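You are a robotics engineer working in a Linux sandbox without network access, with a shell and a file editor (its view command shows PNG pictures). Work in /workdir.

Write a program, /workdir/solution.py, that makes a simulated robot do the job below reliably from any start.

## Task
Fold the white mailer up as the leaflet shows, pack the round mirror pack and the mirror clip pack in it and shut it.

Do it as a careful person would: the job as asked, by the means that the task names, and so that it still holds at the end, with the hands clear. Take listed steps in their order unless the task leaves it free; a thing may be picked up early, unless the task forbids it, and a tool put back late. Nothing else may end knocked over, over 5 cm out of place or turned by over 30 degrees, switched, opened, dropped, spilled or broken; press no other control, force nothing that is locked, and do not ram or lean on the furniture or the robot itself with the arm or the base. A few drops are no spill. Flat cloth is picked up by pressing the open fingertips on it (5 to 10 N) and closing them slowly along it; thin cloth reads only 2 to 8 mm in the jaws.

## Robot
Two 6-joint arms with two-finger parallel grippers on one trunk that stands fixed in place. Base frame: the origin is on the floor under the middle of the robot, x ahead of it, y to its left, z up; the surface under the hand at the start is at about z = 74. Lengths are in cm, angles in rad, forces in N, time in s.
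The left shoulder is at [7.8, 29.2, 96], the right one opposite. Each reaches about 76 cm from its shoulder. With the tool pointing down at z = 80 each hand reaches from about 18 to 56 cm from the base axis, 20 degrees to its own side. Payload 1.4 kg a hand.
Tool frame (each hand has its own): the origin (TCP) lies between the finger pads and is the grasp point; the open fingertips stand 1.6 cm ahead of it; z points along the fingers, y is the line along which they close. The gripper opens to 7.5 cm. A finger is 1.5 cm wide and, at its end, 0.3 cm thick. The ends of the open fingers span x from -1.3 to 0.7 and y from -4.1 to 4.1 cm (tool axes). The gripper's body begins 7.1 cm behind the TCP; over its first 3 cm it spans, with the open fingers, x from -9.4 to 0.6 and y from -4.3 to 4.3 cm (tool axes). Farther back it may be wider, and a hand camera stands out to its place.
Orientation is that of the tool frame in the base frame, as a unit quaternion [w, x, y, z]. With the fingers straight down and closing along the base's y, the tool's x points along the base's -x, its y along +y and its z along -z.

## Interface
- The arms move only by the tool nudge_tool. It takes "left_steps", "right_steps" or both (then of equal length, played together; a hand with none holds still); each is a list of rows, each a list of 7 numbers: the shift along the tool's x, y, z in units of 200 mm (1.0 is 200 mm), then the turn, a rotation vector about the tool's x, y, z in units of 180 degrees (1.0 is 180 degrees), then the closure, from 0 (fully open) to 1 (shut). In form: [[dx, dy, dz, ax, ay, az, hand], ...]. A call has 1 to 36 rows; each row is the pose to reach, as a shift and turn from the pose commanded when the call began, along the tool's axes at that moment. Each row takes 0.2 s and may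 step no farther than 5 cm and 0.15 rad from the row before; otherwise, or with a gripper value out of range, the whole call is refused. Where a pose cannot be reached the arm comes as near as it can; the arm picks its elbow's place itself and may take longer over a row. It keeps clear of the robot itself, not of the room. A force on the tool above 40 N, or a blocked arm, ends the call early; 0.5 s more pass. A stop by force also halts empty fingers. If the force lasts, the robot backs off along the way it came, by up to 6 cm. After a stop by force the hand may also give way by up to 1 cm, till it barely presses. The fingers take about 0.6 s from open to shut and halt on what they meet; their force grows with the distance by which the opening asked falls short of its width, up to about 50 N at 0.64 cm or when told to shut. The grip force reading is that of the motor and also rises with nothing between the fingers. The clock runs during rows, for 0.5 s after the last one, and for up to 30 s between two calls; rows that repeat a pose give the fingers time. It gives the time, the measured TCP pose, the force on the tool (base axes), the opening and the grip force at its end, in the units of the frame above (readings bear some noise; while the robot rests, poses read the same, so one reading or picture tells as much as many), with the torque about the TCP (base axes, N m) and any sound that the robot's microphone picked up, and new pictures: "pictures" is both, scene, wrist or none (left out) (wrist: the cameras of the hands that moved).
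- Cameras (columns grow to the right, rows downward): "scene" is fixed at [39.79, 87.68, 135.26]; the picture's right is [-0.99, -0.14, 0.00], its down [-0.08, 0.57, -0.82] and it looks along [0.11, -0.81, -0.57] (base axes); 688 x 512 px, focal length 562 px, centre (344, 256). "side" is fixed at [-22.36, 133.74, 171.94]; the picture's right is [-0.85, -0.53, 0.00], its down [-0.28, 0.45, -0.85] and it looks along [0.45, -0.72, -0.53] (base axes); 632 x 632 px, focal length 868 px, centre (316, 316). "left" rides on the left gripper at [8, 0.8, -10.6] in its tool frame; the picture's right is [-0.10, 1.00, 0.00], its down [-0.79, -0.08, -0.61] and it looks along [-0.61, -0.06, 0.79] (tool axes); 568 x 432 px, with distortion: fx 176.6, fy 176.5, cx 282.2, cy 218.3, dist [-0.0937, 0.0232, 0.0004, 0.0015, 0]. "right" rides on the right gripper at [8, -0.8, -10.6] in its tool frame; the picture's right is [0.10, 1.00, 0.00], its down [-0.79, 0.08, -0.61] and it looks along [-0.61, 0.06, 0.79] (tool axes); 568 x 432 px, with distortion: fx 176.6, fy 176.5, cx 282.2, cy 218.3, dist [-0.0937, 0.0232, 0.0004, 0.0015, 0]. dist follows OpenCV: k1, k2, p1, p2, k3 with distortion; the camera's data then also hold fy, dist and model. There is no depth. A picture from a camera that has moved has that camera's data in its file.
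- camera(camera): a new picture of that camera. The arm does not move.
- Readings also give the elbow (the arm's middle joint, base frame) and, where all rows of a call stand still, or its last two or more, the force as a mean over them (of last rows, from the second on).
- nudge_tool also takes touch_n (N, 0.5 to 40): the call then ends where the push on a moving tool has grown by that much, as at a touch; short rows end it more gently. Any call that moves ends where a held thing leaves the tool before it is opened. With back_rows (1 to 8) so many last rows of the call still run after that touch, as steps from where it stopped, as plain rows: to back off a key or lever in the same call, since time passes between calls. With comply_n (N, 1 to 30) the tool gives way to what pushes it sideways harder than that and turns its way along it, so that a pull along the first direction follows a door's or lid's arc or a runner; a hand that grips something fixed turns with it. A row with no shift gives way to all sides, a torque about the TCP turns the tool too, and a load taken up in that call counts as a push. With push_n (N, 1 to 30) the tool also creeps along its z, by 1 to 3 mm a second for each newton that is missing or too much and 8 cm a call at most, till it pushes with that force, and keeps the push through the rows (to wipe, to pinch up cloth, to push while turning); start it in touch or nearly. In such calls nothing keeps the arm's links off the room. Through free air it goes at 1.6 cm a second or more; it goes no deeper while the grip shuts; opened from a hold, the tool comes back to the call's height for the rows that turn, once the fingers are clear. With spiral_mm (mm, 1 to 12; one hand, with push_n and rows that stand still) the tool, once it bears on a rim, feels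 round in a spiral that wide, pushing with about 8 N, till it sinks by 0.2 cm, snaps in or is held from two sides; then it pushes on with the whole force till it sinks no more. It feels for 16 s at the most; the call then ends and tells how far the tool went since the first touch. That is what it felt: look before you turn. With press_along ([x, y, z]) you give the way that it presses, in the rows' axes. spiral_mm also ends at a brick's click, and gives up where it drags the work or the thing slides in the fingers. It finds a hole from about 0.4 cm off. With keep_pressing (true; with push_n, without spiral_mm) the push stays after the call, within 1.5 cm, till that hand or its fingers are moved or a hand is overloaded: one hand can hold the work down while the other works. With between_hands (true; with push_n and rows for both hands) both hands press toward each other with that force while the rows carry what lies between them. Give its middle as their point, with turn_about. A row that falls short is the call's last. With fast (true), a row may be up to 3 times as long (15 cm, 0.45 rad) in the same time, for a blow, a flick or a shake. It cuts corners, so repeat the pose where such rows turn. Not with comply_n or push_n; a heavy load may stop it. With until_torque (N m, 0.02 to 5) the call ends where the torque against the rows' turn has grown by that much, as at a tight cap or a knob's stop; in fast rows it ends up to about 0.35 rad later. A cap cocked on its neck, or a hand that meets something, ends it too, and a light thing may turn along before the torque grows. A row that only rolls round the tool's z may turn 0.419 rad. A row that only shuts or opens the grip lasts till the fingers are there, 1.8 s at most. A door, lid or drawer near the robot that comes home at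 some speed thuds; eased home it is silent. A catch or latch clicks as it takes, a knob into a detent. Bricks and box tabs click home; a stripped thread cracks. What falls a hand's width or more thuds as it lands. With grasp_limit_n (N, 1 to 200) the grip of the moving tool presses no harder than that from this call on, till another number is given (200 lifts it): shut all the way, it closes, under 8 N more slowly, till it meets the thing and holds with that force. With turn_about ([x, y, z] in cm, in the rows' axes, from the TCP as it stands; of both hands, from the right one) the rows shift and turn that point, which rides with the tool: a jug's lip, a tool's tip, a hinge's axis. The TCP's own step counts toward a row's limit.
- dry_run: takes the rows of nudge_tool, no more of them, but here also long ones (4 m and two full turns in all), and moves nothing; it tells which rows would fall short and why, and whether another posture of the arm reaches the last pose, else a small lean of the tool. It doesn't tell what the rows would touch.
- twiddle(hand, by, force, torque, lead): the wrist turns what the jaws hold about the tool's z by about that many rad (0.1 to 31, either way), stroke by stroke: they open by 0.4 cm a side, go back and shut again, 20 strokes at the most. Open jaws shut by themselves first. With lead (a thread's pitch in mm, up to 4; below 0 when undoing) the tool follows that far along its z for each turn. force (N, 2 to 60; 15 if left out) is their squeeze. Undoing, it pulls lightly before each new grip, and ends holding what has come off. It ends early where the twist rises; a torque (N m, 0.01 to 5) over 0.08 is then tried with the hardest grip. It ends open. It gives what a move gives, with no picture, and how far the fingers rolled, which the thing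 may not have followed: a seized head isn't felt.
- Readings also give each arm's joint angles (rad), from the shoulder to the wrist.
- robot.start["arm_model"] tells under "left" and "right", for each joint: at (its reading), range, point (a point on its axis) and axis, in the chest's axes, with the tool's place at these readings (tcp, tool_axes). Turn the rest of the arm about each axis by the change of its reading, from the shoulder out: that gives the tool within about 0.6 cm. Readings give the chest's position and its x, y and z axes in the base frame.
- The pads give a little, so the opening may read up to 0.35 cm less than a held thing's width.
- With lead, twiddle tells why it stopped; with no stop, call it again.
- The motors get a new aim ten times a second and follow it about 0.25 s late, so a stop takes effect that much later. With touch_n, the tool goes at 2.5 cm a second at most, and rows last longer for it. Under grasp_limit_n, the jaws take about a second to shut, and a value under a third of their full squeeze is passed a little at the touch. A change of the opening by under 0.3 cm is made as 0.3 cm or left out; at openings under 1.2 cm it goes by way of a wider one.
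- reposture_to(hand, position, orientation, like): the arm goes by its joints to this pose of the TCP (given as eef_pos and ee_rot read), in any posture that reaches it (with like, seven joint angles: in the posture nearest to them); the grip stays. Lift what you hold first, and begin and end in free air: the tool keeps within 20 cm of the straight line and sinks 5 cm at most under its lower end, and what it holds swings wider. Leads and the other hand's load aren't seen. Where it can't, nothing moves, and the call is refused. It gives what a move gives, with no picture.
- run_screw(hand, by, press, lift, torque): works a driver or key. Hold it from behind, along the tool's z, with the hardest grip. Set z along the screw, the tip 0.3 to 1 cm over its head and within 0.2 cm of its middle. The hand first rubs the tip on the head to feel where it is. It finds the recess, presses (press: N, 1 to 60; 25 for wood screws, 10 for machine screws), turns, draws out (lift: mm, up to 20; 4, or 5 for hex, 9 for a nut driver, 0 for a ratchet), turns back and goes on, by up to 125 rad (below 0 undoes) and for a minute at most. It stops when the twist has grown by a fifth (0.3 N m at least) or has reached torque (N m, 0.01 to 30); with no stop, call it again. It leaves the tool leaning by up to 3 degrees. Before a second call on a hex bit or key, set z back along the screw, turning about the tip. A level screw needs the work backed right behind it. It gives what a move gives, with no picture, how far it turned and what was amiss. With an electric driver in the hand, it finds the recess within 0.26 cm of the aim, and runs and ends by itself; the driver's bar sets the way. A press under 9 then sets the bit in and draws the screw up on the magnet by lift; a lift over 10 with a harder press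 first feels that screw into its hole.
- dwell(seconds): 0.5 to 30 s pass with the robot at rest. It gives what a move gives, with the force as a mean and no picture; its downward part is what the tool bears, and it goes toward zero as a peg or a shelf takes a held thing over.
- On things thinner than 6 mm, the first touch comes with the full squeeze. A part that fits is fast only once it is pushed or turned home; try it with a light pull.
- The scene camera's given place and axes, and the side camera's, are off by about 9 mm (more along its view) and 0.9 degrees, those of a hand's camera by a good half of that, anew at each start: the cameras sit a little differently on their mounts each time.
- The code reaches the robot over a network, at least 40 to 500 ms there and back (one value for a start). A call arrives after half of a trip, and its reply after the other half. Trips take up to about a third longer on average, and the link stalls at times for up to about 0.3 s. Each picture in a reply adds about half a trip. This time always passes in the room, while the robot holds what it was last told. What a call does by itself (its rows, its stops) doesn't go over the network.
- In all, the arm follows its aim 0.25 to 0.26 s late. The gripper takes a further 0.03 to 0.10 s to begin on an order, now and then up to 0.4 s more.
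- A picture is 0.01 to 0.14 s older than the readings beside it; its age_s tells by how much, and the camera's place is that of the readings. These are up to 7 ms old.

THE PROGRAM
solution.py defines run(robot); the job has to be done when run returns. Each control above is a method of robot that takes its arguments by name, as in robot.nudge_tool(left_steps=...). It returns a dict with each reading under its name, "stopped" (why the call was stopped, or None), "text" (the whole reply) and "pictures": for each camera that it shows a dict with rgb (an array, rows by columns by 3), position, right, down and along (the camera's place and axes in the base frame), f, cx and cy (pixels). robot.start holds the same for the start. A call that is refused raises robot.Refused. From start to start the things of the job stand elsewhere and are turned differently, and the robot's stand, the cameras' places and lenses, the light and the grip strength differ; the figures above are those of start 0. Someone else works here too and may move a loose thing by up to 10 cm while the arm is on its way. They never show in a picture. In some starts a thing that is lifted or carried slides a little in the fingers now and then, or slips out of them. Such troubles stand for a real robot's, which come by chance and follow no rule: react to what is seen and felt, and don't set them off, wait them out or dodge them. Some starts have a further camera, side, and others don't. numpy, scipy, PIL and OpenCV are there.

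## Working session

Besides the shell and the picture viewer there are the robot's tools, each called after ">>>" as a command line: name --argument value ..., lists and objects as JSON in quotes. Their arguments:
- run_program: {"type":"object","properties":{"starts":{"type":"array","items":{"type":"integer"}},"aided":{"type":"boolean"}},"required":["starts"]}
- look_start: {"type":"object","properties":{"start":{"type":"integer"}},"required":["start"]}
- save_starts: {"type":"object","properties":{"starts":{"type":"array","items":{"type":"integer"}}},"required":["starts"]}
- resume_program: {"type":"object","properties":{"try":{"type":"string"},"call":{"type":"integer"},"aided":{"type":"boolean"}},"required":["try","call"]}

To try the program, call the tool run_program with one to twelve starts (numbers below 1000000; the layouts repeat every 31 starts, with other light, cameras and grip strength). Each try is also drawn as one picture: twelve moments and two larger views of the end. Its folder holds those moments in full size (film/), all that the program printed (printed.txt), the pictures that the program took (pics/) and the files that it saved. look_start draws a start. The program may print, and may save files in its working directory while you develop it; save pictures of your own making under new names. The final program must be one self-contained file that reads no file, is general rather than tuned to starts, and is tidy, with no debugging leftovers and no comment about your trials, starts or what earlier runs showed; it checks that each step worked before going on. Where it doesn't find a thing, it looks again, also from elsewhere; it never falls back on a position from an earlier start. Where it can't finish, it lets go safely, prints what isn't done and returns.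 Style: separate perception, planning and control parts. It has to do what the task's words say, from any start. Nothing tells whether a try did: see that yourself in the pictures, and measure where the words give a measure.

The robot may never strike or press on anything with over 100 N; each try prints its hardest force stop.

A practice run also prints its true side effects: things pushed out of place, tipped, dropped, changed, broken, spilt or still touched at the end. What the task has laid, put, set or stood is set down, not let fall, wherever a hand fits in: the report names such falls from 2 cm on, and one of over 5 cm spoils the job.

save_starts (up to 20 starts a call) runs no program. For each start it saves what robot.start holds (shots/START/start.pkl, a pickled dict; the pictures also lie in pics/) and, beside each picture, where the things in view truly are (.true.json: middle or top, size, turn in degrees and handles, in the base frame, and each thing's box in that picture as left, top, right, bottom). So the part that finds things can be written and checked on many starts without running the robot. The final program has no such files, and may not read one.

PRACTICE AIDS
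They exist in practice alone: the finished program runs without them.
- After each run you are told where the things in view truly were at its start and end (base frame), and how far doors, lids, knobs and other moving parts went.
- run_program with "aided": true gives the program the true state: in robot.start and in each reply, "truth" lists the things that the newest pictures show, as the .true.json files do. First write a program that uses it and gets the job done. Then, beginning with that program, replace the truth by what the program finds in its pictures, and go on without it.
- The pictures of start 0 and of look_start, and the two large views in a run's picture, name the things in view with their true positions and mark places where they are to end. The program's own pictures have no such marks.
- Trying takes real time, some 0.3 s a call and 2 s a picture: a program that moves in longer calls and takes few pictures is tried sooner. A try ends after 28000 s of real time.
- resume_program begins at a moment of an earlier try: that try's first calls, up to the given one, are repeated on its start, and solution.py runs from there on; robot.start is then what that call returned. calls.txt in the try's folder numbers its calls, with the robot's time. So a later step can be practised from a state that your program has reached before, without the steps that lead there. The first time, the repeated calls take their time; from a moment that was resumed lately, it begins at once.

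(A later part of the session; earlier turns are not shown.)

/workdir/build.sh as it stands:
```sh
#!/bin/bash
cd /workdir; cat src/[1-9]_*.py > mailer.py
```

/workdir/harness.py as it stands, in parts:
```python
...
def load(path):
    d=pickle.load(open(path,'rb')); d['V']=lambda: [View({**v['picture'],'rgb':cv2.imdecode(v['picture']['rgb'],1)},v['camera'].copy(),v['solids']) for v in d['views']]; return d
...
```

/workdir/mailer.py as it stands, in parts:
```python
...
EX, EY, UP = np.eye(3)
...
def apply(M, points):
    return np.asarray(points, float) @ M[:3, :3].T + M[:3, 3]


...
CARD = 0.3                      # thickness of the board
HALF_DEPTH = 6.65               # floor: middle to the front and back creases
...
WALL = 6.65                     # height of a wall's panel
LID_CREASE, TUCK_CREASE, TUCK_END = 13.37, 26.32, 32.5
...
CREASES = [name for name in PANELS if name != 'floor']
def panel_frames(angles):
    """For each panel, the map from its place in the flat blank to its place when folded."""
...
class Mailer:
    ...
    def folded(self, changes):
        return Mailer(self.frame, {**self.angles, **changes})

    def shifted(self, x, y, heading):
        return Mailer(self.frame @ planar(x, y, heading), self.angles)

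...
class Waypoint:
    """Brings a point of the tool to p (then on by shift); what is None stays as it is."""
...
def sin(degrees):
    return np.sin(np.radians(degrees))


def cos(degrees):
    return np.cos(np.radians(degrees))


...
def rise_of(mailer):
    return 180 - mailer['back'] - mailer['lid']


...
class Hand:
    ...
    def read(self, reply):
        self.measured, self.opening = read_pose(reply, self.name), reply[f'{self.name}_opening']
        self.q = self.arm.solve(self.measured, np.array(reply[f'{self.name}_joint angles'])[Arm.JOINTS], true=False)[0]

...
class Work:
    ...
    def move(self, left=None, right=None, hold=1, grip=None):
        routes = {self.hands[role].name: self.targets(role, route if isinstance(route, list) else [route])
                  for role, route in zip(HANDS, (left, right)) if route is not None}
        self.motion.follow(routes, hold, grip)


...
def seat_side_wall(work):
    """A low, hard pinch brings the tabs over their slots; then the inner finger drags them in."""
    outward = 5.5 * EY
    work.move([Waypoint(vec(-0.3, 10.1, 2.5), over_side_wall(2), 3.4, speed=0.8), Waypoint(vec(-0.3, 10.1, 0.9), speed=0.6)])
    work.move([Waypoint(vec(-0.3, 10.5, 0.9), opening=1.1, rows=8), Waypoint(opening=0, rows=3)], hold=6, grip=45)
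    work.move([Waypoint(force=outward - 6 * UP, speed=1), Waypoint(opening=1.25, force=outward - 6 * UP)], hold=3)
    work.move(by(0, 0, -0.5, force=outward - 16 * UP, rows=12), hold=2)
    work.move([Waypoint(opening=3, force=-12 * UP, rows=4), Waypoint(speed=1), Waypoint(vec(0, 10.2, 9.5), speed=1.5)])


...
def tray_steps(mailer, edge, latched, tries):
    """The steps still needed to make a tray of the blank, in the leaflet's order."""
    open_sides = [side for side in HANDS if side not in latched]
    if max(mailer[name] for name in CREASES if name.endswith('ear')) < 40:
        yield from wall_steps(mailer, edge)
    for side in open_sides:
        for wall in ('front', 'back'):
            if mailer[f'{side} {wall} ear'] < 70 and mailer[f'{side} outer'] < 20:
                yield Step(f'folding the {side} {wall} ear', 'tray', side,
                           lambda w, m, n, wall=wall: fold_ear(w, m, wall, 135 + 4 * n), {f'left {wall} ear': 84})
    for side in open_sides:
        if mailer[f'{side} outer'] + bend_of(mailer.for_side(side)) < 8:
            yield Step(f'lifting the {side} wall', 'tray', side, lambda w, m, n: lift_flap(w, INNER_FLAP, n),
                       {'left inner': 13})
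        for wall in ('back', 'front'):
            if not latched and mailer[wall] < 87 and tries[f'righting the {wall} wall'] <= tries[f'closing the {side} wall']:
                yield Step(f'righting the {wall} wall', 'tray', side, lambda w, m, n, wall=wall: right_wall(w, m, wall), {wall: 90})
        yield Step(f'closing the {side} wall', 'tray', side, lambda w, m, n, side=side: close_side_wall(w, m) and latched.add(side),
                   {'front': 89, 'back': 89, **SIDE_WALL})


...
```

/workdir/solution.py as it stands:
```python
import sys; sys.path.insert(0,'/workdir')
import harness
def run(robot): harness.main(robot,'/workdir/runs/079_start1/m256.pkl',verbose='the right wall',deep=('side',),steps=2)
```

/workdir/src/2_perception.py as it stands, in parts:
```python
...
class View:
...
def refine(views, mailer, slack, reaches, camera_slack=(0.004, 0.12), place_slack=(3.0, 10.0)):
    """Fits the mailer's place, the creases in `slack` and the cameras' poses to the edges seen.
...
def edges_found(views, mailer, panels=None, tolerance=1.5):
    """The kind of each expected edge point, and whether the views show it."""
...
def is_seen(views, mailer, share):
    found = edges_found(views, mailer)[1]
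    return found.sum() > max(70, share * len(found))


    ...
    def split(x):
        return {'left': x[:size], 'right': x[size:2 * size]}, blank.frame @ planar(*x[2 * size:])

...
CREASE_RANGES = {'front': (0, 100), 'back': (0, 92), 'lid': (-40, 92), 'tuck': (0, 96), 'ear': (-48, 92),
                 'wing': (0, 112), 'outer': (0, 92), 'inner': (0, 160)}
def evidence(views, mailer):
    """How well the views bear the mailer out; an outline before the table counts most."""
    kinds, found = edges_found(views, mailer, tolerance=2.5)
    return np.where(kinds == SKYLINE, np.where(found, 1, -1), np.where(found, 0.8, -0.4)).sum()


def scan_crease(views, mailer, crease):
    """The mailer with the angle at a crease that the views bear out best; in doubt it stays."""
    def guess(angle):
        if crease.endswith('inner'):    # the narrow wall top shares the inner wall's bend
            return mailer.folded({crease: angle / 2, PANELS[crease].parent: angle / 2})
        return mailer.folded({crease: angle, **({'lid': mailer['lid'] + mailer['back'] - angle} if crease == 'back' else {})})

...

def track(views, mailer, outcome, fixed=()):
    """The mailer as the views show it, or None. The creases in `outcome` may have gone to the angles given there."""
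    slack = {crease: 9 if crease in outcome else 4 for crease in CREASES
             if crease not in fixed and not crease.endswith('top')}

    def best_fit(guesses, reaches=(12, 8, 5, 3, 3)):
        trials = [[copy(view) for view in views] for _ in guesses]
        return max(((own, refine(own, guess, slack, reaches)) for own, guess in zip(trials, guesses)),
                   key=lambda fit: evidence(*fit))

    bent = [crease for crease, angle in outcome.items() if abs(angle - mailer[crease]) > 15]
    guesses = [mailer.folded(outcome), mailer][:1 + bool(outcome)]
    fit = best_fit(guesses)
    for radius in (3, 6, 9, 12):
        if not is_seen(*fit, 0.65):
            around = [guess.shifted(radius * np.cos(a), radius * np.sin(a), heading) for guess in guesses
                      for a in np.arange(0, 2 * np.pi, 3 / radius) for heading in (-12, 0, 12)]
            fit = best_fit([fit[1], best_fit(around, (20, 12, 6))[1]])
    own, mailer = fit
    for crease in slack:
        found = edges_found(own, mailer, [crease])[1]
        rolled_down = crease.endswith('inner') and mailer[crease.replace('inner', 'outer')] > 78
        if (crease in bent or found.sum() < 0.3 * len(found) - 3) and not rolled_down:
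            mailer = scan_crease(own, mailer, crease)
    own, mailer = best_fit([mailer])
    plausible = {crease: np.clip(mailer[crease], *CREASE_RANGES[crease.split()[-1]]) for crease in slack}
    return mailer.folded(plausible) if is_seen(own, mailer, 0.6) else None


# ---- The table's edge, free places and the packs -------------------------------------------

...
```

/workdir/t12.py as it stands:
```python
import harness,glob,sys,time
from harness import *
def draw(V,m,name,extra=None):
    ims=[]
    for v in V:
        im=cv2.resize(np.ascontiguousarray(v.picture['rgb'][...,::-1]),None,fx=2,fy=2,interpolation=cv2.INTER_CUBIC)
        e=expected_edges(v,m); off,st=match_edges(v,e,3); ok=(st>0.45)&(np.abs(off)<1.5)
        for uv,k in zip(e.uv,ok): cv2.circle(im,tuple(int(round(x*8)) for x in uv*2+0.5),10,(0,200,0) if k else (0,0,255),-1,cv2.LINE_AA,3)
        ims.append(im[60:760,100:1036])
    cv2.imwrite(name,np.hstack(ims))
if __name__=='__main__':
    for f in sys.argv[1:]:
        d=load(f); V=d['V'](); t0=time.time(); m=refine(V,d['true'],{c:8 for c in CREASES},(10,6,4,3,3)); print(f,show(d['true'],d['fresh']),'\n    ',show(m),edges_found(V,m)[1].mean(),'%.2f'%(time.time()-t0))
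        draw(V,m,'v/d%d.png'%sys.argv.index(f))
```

```bash
cd /workdir && python3 - <<'F'
p='src/4_control.py'; s=open(p).read()
s=s.replace("""    work.move([Waypoint(force=outward - 6 * UP, speed=1), Waypoint(opening=1.25, force=outward - 6 * UP)], hold=3)
""","""    work.move(Waypoint(force=outward - 6 * UP, speed=1), hold=4, grip=9)
    work.move(Waypoint(opening=1.25, force=outward - 6 * UP), hold=2)
""")
open(p,'w').write(s)
F
sed -i 's/bend_of(mailer.for_side(side)) < 8:/bend_of(mailer.for_side(side)) < 6:/' src/5_job.py; ./build.sh; cp mailer.py v/good1.py; python3 t12.py runs/079_start1/tuck0480.pkl runs/079_start1/tuck0500.pkl runs/079_start1/tuck0510.pkl; python3 -c "
import cv2,numpy as np
cv2.imwrite('v/m.png',cv2.resize(np.vstack([cv2.imread('v/d%d.png'%i) for i in (1,2,3)]),None,fx=.8,fy=.8,interpolation=cv2.INTER_AREA))"
```

```text
runs/079_start1/tuck0480.pkl (38.3 -2.9 87.9) f=90 b=91 l=53 tk=68 lfe=90 lw=100 lo=90 lt=91 li=89 rw=100 ro=90 rt=92 ri=88 
     (38.2 -2.9 87.8) f=91 b=92 l=51 tk=72 lfe=90 lbe=90 lw=100 lo=95 lt=91 li=89 rfe=90 rbe=90 rw=100 ro=94 rt=92 ri=88 0.7688888888888888 0.09
runs/079_start1/tuck0500.pkl (38.3 -2.3 87.9) f=90 b=91 l=58 tk=105 lfe=90 lw=100 lo=90 lt=91 li=89 ro=90 rt=92 ri=88 
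     (38.2 -2.2 87.5) f=90 b=92 l=58 tk=106 lfe=90 lbe=90 lw=97 lo=90 lt=91 li=89 rfe=90 rbe=90 rw=100 ro=95 rt=92 ri=88 0.8032128514056225 0.09
runs/079_start1/tuck0510.pkl (38.3 -2.3 87.9) f=90 b=91 l=71 tk=103 lfe=90 lw=100 lo=90 lt=91 li=89 ro=90 rt=92 ri=88 
     (38.2 -2.2 87.6) f=90 b=93 l=69 tk=110 lfe=90 lbe=90 lw=100 lo=96 lt=91 li=89 rfe=90 rbe=90 rw=100 ro=95 rt=92 ri=88 0.7992277992277992 0.08
```

View /workdir/v/m.png

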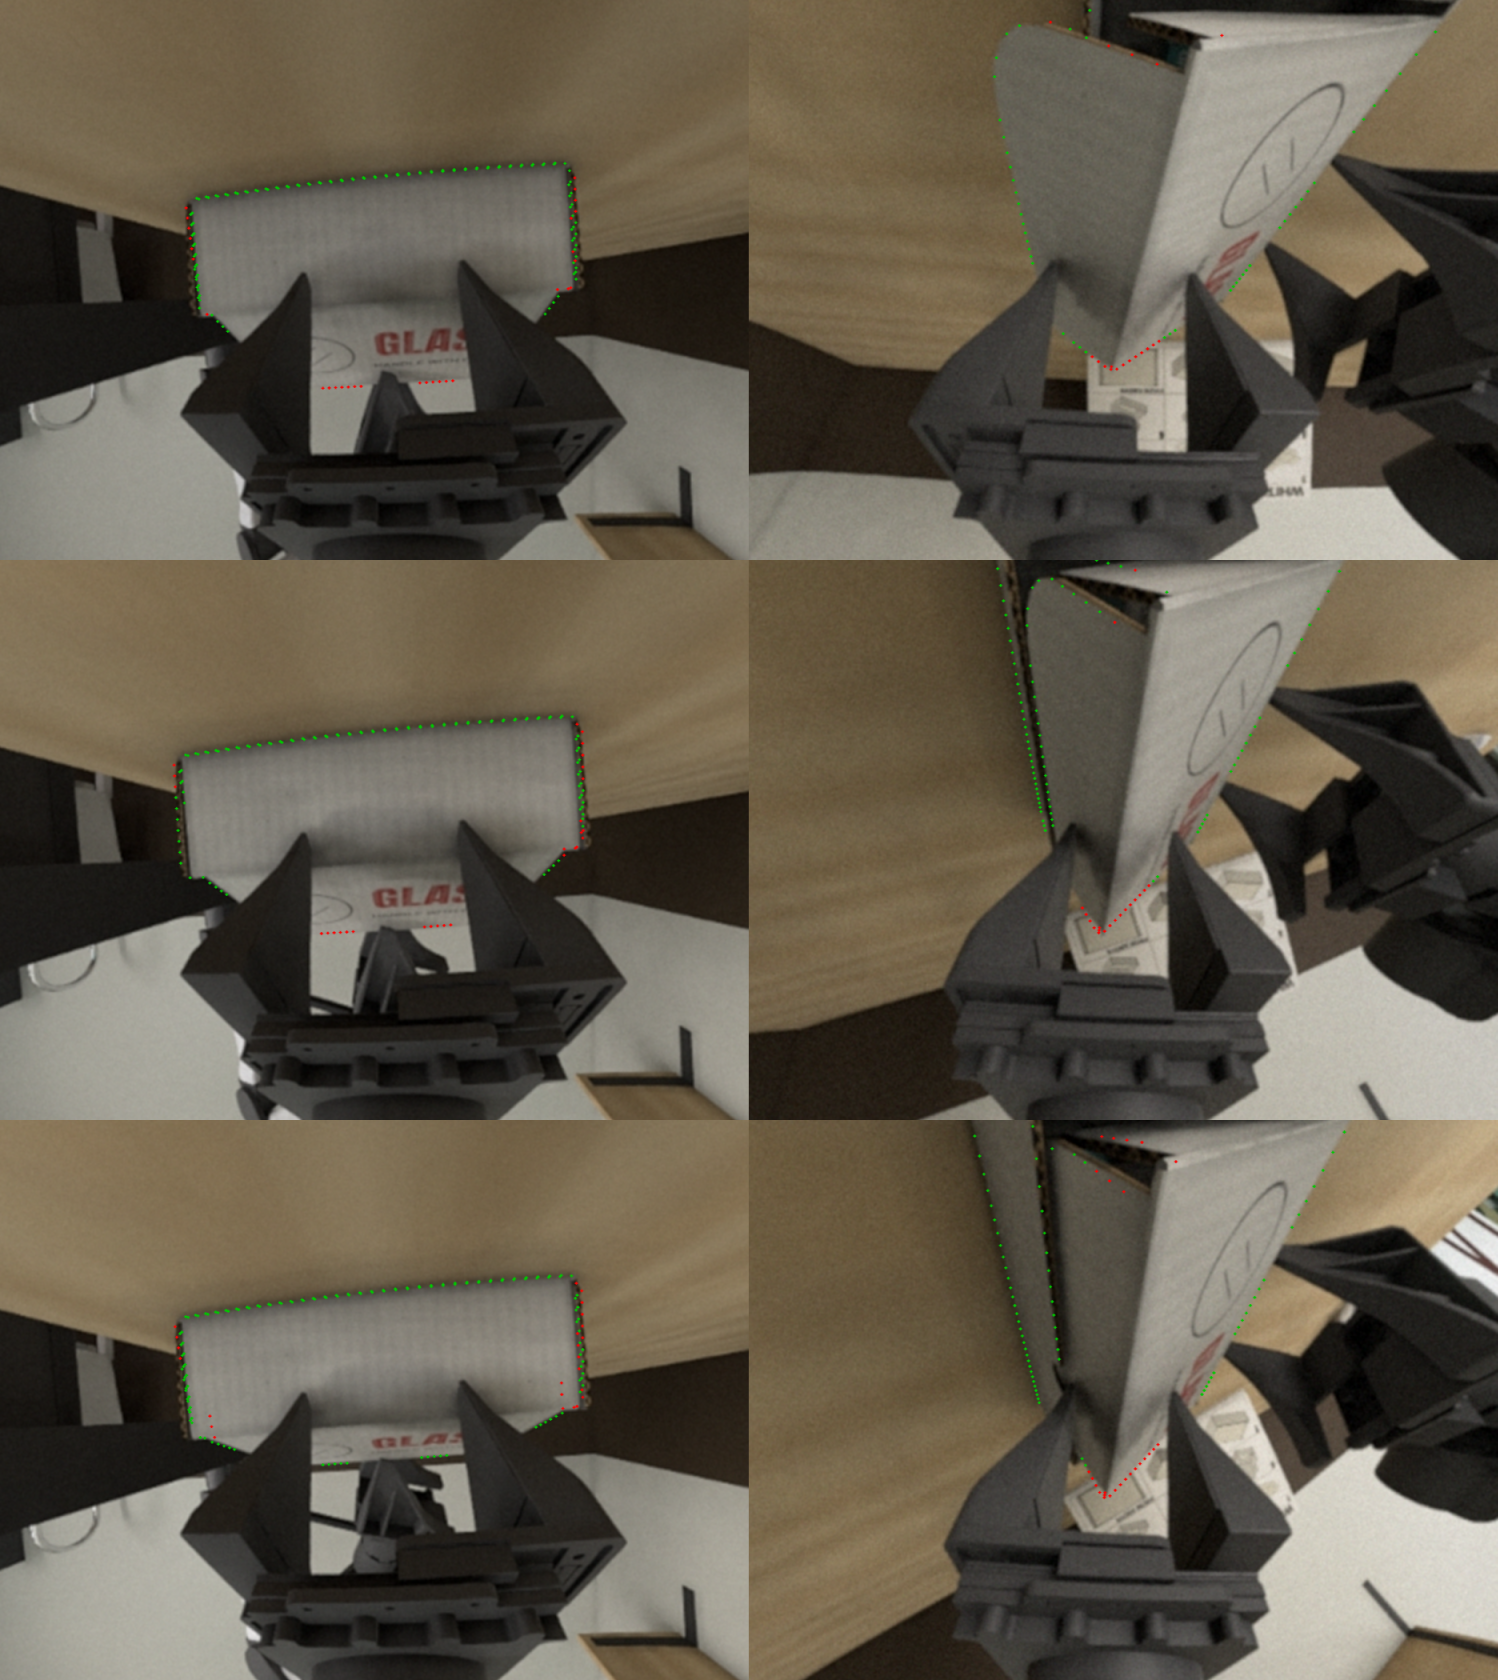

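```bash
cd /workdir && python3 - <<'F'
p='src/2_perception.py'; s=open(p).read()
old=s[s.index("def track(views"):s.index("# ---- The table's edge, free")]
new='''def best_fit(views, guesses, slack, reaches=(12, 8, 5, 3, 3), **slacks):
    """The guess that fits the views best once refined, together with the views as corrected for it."""
    trials = [[copy(view) for view in views] for _ in guesses]
    return max(((own, refine(own, guess, slack, reaches, **slacks)) for own, guess in zip(trials, guesses)),
               key=lambda fit: evidence(*fit))


def track(views, mailer, outcome, fixed=()):
    """The mailer as the views show it, or None. The creases in `outcome` may have gone to the angles given there."""
    slack = {crease: 9 if crease in outcome else 4 for crease in CREASES
             if crease not in fixed and not crease.endswith('top')}
    bent = [crease for crease, angle in outcome.items() if abs(angle - mailer[crease]) > 15]
    guesses = [mailer.folded(outcome), mailer][:1 + bool(outcome)]
    fit = best_fit(views, guesses, slack)
    for radius in (3, 6, 9, 12):
        if not is_seen(*fit, 0.65):
            around = [guess.shifted(radius * np.cos(a), radius * np.sin(a), heading) for guess in guesses
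                      for a in np.arange(0, 2 * np.pi, 3 / radius) for heading in (-12, 0, 12)]
            fit = best_fit(views, [fit[1], best_fit(views, around, slack, (20, 12, 6))[1]], slack)
    own, mailer = fit
    for crease in slack:
        found = edges_found(own, mailer, [crease])[1]
        rolled_down = crease.endswith('inner') and mailer[crease.replace('inner', 'outer')] > 78
        if (crease in bent or found.sum() < 0.3 * len(found) - 3) and not rolled_down:
            mailer = scan_crease(own, mailer, crease)
    own, mailer = best_fit(views, [mailer], slack)
    plausible = {crease: np.clip(mailer[crease], *CREASE_RANGES[crease.split()[-1]]) for crease in slack}
    return mailer.folded(plausible) if is_seen(own, mailer, 0.6) else None


def sight_tuck(views, mailer, rise):
    """How far the tuck flap's tip is inside the front wall and above its rim, while the hands lead the lid."""
    guesses = [mailer.folded({'back': 91, 'lid': 89 - rise + sag, 'tuck': tuck})
               for sag in (0, 6) for tuck in range(80, 116, 7)]
    seen = best_fit(views, guesses, {'lid': 5, 'tuck': 8}, camera_slack=(0.01, 0.3), place_slack=(0.7, 2))[1]
    frames = panel_frames(seen.angles)
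    offset = apply(frames['tuck'], (TUCK_END, 0, 0)) - apply(frames['front'], (-HALF_DEPTH - WALL, 0, CARD))
    return offset[0], offset[2]


'''
s=s.replace(old,new)
open(p,'w').write(s)
F
./build.sh; cat > t16.py <<'F'
import harness,glob,sys,time
from harness import *
from t12 import draw
def off(m):
    F=panel_frames(m.angles); o=apply(F['tuck'],(TUCK_END,0,0))-apply(F['front'],(-HALF_DEPTH-WALL,0,CARD)); return o[[0,2]].round(2)
for f in sorted(glob.glob(f'runs/{sys.argv[1]}/tuck*.pkl')):
    d=load(f); V=d['V'](); t=d['true']; t0=time.time()
    if t['tuck']>70: print(f[-8:-4],round(rise_of(t)),round(t['tuck']),off(t),np.round(sight_tuck(V,d['mailer'],d.get('rise',rise_of(t)+4)),2),'%.1fs'%(time.time()-t0))
F
OMP_NUM_THREADS=1 python3 t16.py 079_start1
```

```text
0485 31 74 [-2.7  2.6] [-2.46  2.54] 1.1s
0490 30 86 [-1.81  1.47] [-1.62  0.71] 1.1s
0495 31 101 [-0.36  0.9 ] [-0.35  0.67] 1.1s
0500 31 105 [0.08 0.88] [0.12 2.59] 1.1s
0505 23 104 [ 0.03 -0.89] [ 0.5  -1.17] 1.0s
0510 18 103 [ 0.01 -2.16] [ 1.21 -2.24] 1.0s
```

```bash
cd /workdir && ls && wc -l src/*.py && cat build.sh res.sh lg.sh && cat harness.py
```

```text
__pycache__
build.sh
chk.py
ctl.py
dev.py
feas.py
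fk.py
geo.py
harness.py
ident.py
lg.sh
mailer.py
mont.py
old_solution.py
ops.py
pics
res.sh
runs
shots
solution.py
src
start0
t.py
t10.py
t11.py
t12.py
t13.py
t14.py
t15.py
t16.py
t2.py
t3.py
t4.py
t5.py
t6.py
t7.py
t8.py
t9.py
v
vis.py
  319 src/1_models.py
  458 src/2_perception.py
  477 src/3_planning.py
  460 src/4_control.py
  298 src/5_job.py
 2012 total
#!/bin/bash
cd /workdir; cat src/[1-9]_*.py > mailer.py
#!/bin/bash
# res.sh run call "options"
cat > /workdir/solution.py <<F
import sys; sys.path.insert(0,'/workdir')
import harness
def run(robot): harness.main(robot,$( [ "$1" = 0 ] && echo None || echo "'$(ls /workdir/runs/$1*/m$2.pkl)'" ),$3)
F
#!/bin/bash
# lg.sh [n-th last run] [width] 
d=$(ls -d /workdir/runs/* | tail -${1:-1} | head -1); echo $d; cat $d/log.txt | cut -c1-${2:-200}
"""dev harness: logs, truth override, dataset, resume"""
import sys; sys.path.insert(0,'/workdir')
import mailer as M
from mailer import *
import pickle,time,traceback,builtins
NAMES={'front wall':'front','back wall':'back','lid':'lid','tuck flap':'tuck'}
for s_ in HANDS:
    for a,b in (('front ear','front ear'),('back ear','back ear'),('lid wing','wing'),('outer wall','outer'),('wall top','top'),('inner wall','inner')): NAMES[f'{s_} {a}']=f'{s_} {b}'
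PIV={'left outer':(0,10.83),'right outer':(0,-10.83),'front':(-6.65,0),'back':(6.65,0)}
SH={c:''.join(w[0] for w in c.split()) for c in CREASES}; SH.update({'left top':'lt','right top':'rt','tuck':'tk'})
def show(m,fresh=CREASES): return '(%.1f %.1f %.1f) '%(*m.frame[:2,3],heading_of(m.frame))+' '.join(f'{SH[c]}={m[c]:.0f}' for c in fresh if fresh is not CREASES or abs(m[c])>1.5)
def changed(a,b): return [c for c in CREASES if abs(a[c]-b[c])>2.5]
class Rec:
    def __init__(s,robot): s.robot=robot; s.start=robot.start; s.Refused=robot.Refused; s.n=0; s.truth={}; s.pics={}; s.last=robot.start; s.seen(robot.start); s.f=open('log.txt','w')
    def log(s,*a):
        np.set_printoptions(precision=2,suppress=True,linewidth=200); s.f.write(f'[{s.n} {s.last["t"]:.0f}] '+' '.join(map(str,a))+'\n'); s.f.flush()
    def seen(s,r):
        for x in r.get('truth') or []: s.truth[NAMES.get(x['name'].replace('white mailer ',''),x['name'])]=x
        s.pics.update(r.get('pictures') or {})
    def __getattr__(s,k):
        if k.startswith('__'): raise AttributeError(k)
        def f(**a):
            s.n+=1
            try: r=getattr(s.robot,k)(**a)
            except s.Refused as e: s.log('REFUSED',k,e); raise
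            if 't' in r and 'left_eef_pos' in r: s.last=r
            s.seen(r)
            for l in r['text'].splitlines():
                if l.startswith('heard') or 'reach' in l or 'left the' in l: s.log('  !',l[:200])
            if r.get('stopped'): s.log('  STOP',r['stopped'][:200])
            return r
        return f
class Dev(Job):
    use_truth=False; stop_at=None; verbose=None; deep=None; current=''; inside=False; steps=999; cams=('side','scene')
    def __init__(s,robot,state=None,**opt):
        s.rec=Rec(robot); s.aided=bool(robot.start.get('truth')); s.true=None; s.k=0; s.__dict__.update(opt); M.print=lambda *a:(s.rec.log('PRINT',*a),builtins.print(*a))
        if state is None: super().__init__(s.rec)
        else:
            d=pickle.load(open(state,'rb')); s.motion=Motion.__new__(Motion); s.motion.__dict__.update(d.pop('motion')); s.motion.robot=s.rec; s.rec.n=d.pop('n'); st=d.pop('stages'); s.latched=set(opt.get('latched',())); s.__dict__.update(d); s.stages=[(a,getattr(s,b)) for a,b in st]
        s.log=s.rec.log
    def mark(s,tag=''):
        d={k:v for k,v in s.__dict__.items() if k not in('rec','log','first_views','motion','stages','use_truth','stop_at','verbose','deep','steps','aided','cams')}; d['motion']={k:v for k,v in s.motion.__dict__.items() if k!='robot'}
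        d['stages']=[(a,b.__name__) for a,b in s.stages]; d['n']=s.rec.n; pickle.dump(d,open(f'm{s.rec.n}.pkl','wb'))
    def truth(s,cams=None,outcome={}):
        if not s.aided: return None
        for c in (s.cams if cams is None else cams):
            if c in s.rec.start['pictures'] or c=='scene' or s.__dict__.get('has_side'): s.rec.camera(camera=c)
        t=s.rec.truth; m=t.get('white mailer'); old=s.true
        if m is None: return old
        A=[(0,0)]+[v for k,v in PIV.items() if k in t]; P=[m['centre'][:2]]+[t[k]['pivot'][:2] for k in PIV if k in t]; a=np.radians(m['yaw']+90); A=np.array(A); P=np.array(P)
        if len(A)>2: a0=A-A.mean(0); p0=P-P.mean(0); a=np.arctan2((a0[:,0]*p0[:,1]-a0[:,1]*p0[:,0]).sum(),(a0*p0).sum())
        a=np.degrees(a); c=P.mean(0)-turn(UP,a)[:2,:2]@A.mean(0); ang={c_:(t[c_]['now'] if c_ in t else outcome.get(c_,old[c_] if old else 0.)) for c_ in CREASES}
        fresh=[c_ for c_ in CREASES if c_ in t]; Rm=turn(UP,a)
        def slope(k): v=Rm.T@np.array(t[k]['axis'])*SIGN[k.split()[0]]; return v
        for wall,sg in (('front',-1),('back',1)):
            ks=[k for k in (f'left {wall} ear',f'right {wall} ear') if k in t]
            if wall not in t and ks: v=slope(ks[0]); ang[wall]=np.degrees(np.arctan2(sg*v[2],v[0])); fresh.append(wall)
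        ks=[k for k in ('left wing','right wing') if k in t]
        if 'lid' not in t and ks: v=slope(ks[0]); ang['lid']=wrap(np.degrees(np.arctan2(v[2],v[0]))-ang['back']); fresh.append('lid')
        s.true=Mailer(s.__dict__.get('C',np.eye(4))@planar(*c,a,74),ang); s.tilt=m['tilt']; s.fresh=fresh; return s.true
    def record(s,kind,views,**extra):
        s.k+=1; V=[dict(picture={**v.picture,'rgb':cv2.imencode('.png',v.picture['rgb'])[1]},camera=v.camera.copy(),solids=v.solids) for v in views]
        pickle.dump(dict(kind=kind,views=V,true=s.true,fresh=getattr(s,'fresh',[]),mailer=s.mailer,**extra),open(f'{kind}{s.rec.n:04d}.pkl','wb'))
    def survey(s):
        s.has_side='side' in s.rec.start['pictures']; t0=time.time(); super().survey(); s.rec.truth={}; t=s.truth(); s.C=s.mailer.frame@inverse(t.frame) if t else np.eye(4); s.log('SURVEY',show(s.mailer),'z %.2f edge %.1f'%(s.table,s.edge),'true',t and show(t),'%.0fs'%(time.time()-t0)); s.mark()
    def observe(s,views,outcome):
        t=s.truth(outcome=outcome); s.record('look',views,outcome=outcome); before=s.mailer; t0=time.time()
        ok=super().observe(views,outcome); m=s.mailer; o=[show(m,changed(before,m)) if ok else 'LOST']
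        if t:
            E=inverse(t.frame)@m.frame; bad=[f'{SH[c]}={t[c]:.0f}' for c in s.fresh if abs(m[c]-t[c])>4.5 and c[-3:] not in('top','ner')]+[f'{h[0]}bend={b:.0f}' for h in HANDS for a,b in [[x[h+' top']+x[h+' inner'] for x in (m,t)]] if abs(a-b)>5 and h+' top' in s.fresh]
            if np.linalg.norm(E[:2,3])>0.35 or abs(heading_of(E))>1: bad.append('off(%.1f %.1f %.1f)'%(*E[:2,3],heading_of(E)))
            if s.tilt: bad.append('TILT %d'%s.tilt)
            if bad: o+=['| TRUE',*bad]
        s.log('  ',*o,'%.0fs'%(time.time()-t0) if time.time()-t0>6 else ''); s.mark(); return ok
    def look(s,*a,**k): s.rec.truth={}; super().look(*a,**k)
    def attempt(s,name,action):
        if s.stop_at and s.stop_at in name: raise SystemExit
        s.steps-=1; s.current=name
        if s.steps<0: raise SystemExit
        s.log('==',name,s.tries[name] or ''); s.inside=True; super().attempt(name,action); s.inside=False
    def see_pack(s,pack,views):
        s.record('pack',views,pack=pack,truth=s.rec.truth.get(pack.name)); r=super().see_pack(pack,views); t=s.rec.truth.get(pack.name)
        s.log('  pack',pack.name[:6],*((s.packs[pack][:3,3],round(heading_of(s.packs[pack])%180)) if r else ('NOT SEEN',)),*(('true',apply(s.C,t['centre']),t['yaw']%180,t['tilt']) if t else ())); return r
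    def tuck_is_in(s):
        s.rec.truth={}; V=[s.motion.view(h) for h in HANDS]; t=s.truth(); s.record('tuck',V); s.log('   tuck',t and (round(rise_of(t)),round(t['tuck']))); return super().tuck_is_in()
_init=View.__init__
def init(s,picture,camera,solids): _init(s,picture,camera,solids); s.picture=picture; s.solids=solids
View.__init__=init
_cal=M.calibrate
def cal(arms,sightings,blank):
    r=_cal(arms,sightings,blank); M.print('calibration',len(sightings),'misfit %.2f'%r[1]); return r
M.calibrate=cal
_move=Work.move
def move(s,left=None,right=None,hold=1,grip=None):
    try: _move(s,left,right,hold,grip)
    finally:
        j=JOB[0] if JOB else None
        if j and j.verbose and j.verbose in j.current and j.inside:
            o=[]
            for role,r in zip(HANDS,(left,right)):
                if r is not None:
                    h=s.hands[role]; F=(s.flip@inverse(s.frame))[:3,:3]@np.array(j.rec.last[h.name+'_wrist_force']); tip=s.tip(role); rot=np.degrees(to_rotvec(s.local(h.pose)[:3,:3]@s.aim(role)[:3,:3].T))
                    o+=[role[0],tip.round(1),'err',(tip-apply(s.aim(role),TIP)).round(1),*(('rot',rot.round()) if np.abs(rot).max()>1.5 else ()),'F',F.round(),'o',h.opening]
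            if j.deep:
                keep=j.true; j.rec.truth={}; t=j.truth(j.deep); o+=['>>',show(t,[c for c in j.fresh if abs(t[c]-keep[c])>0.5])[0 if gap(t.frame,keep.frame)[0]>0.15 or gap(t.frame,keep.frame)[1]>0.01 else show(t,[]).index(')')+1:]]
            j.log('    .',*o)
Work.move=move; JOB=[]
def load(path):
    d=pickle.load(open(path,'rb')); d['V']=lambda: [View({**v['picture'],'rgb':cv2.imdecode(v['picture']['rgb'],1)},v['camera'].copy(),v['solids']) for v in d['views']]; return d
def main(robot,state=None,**opt):
    j=Dev(robot,state,**opt); JOB.append(j)
    try: j.run()
    except SystemExit: pass
    except Exception: j.log(traceback.format_exc()); raise
    j.log('END')
```

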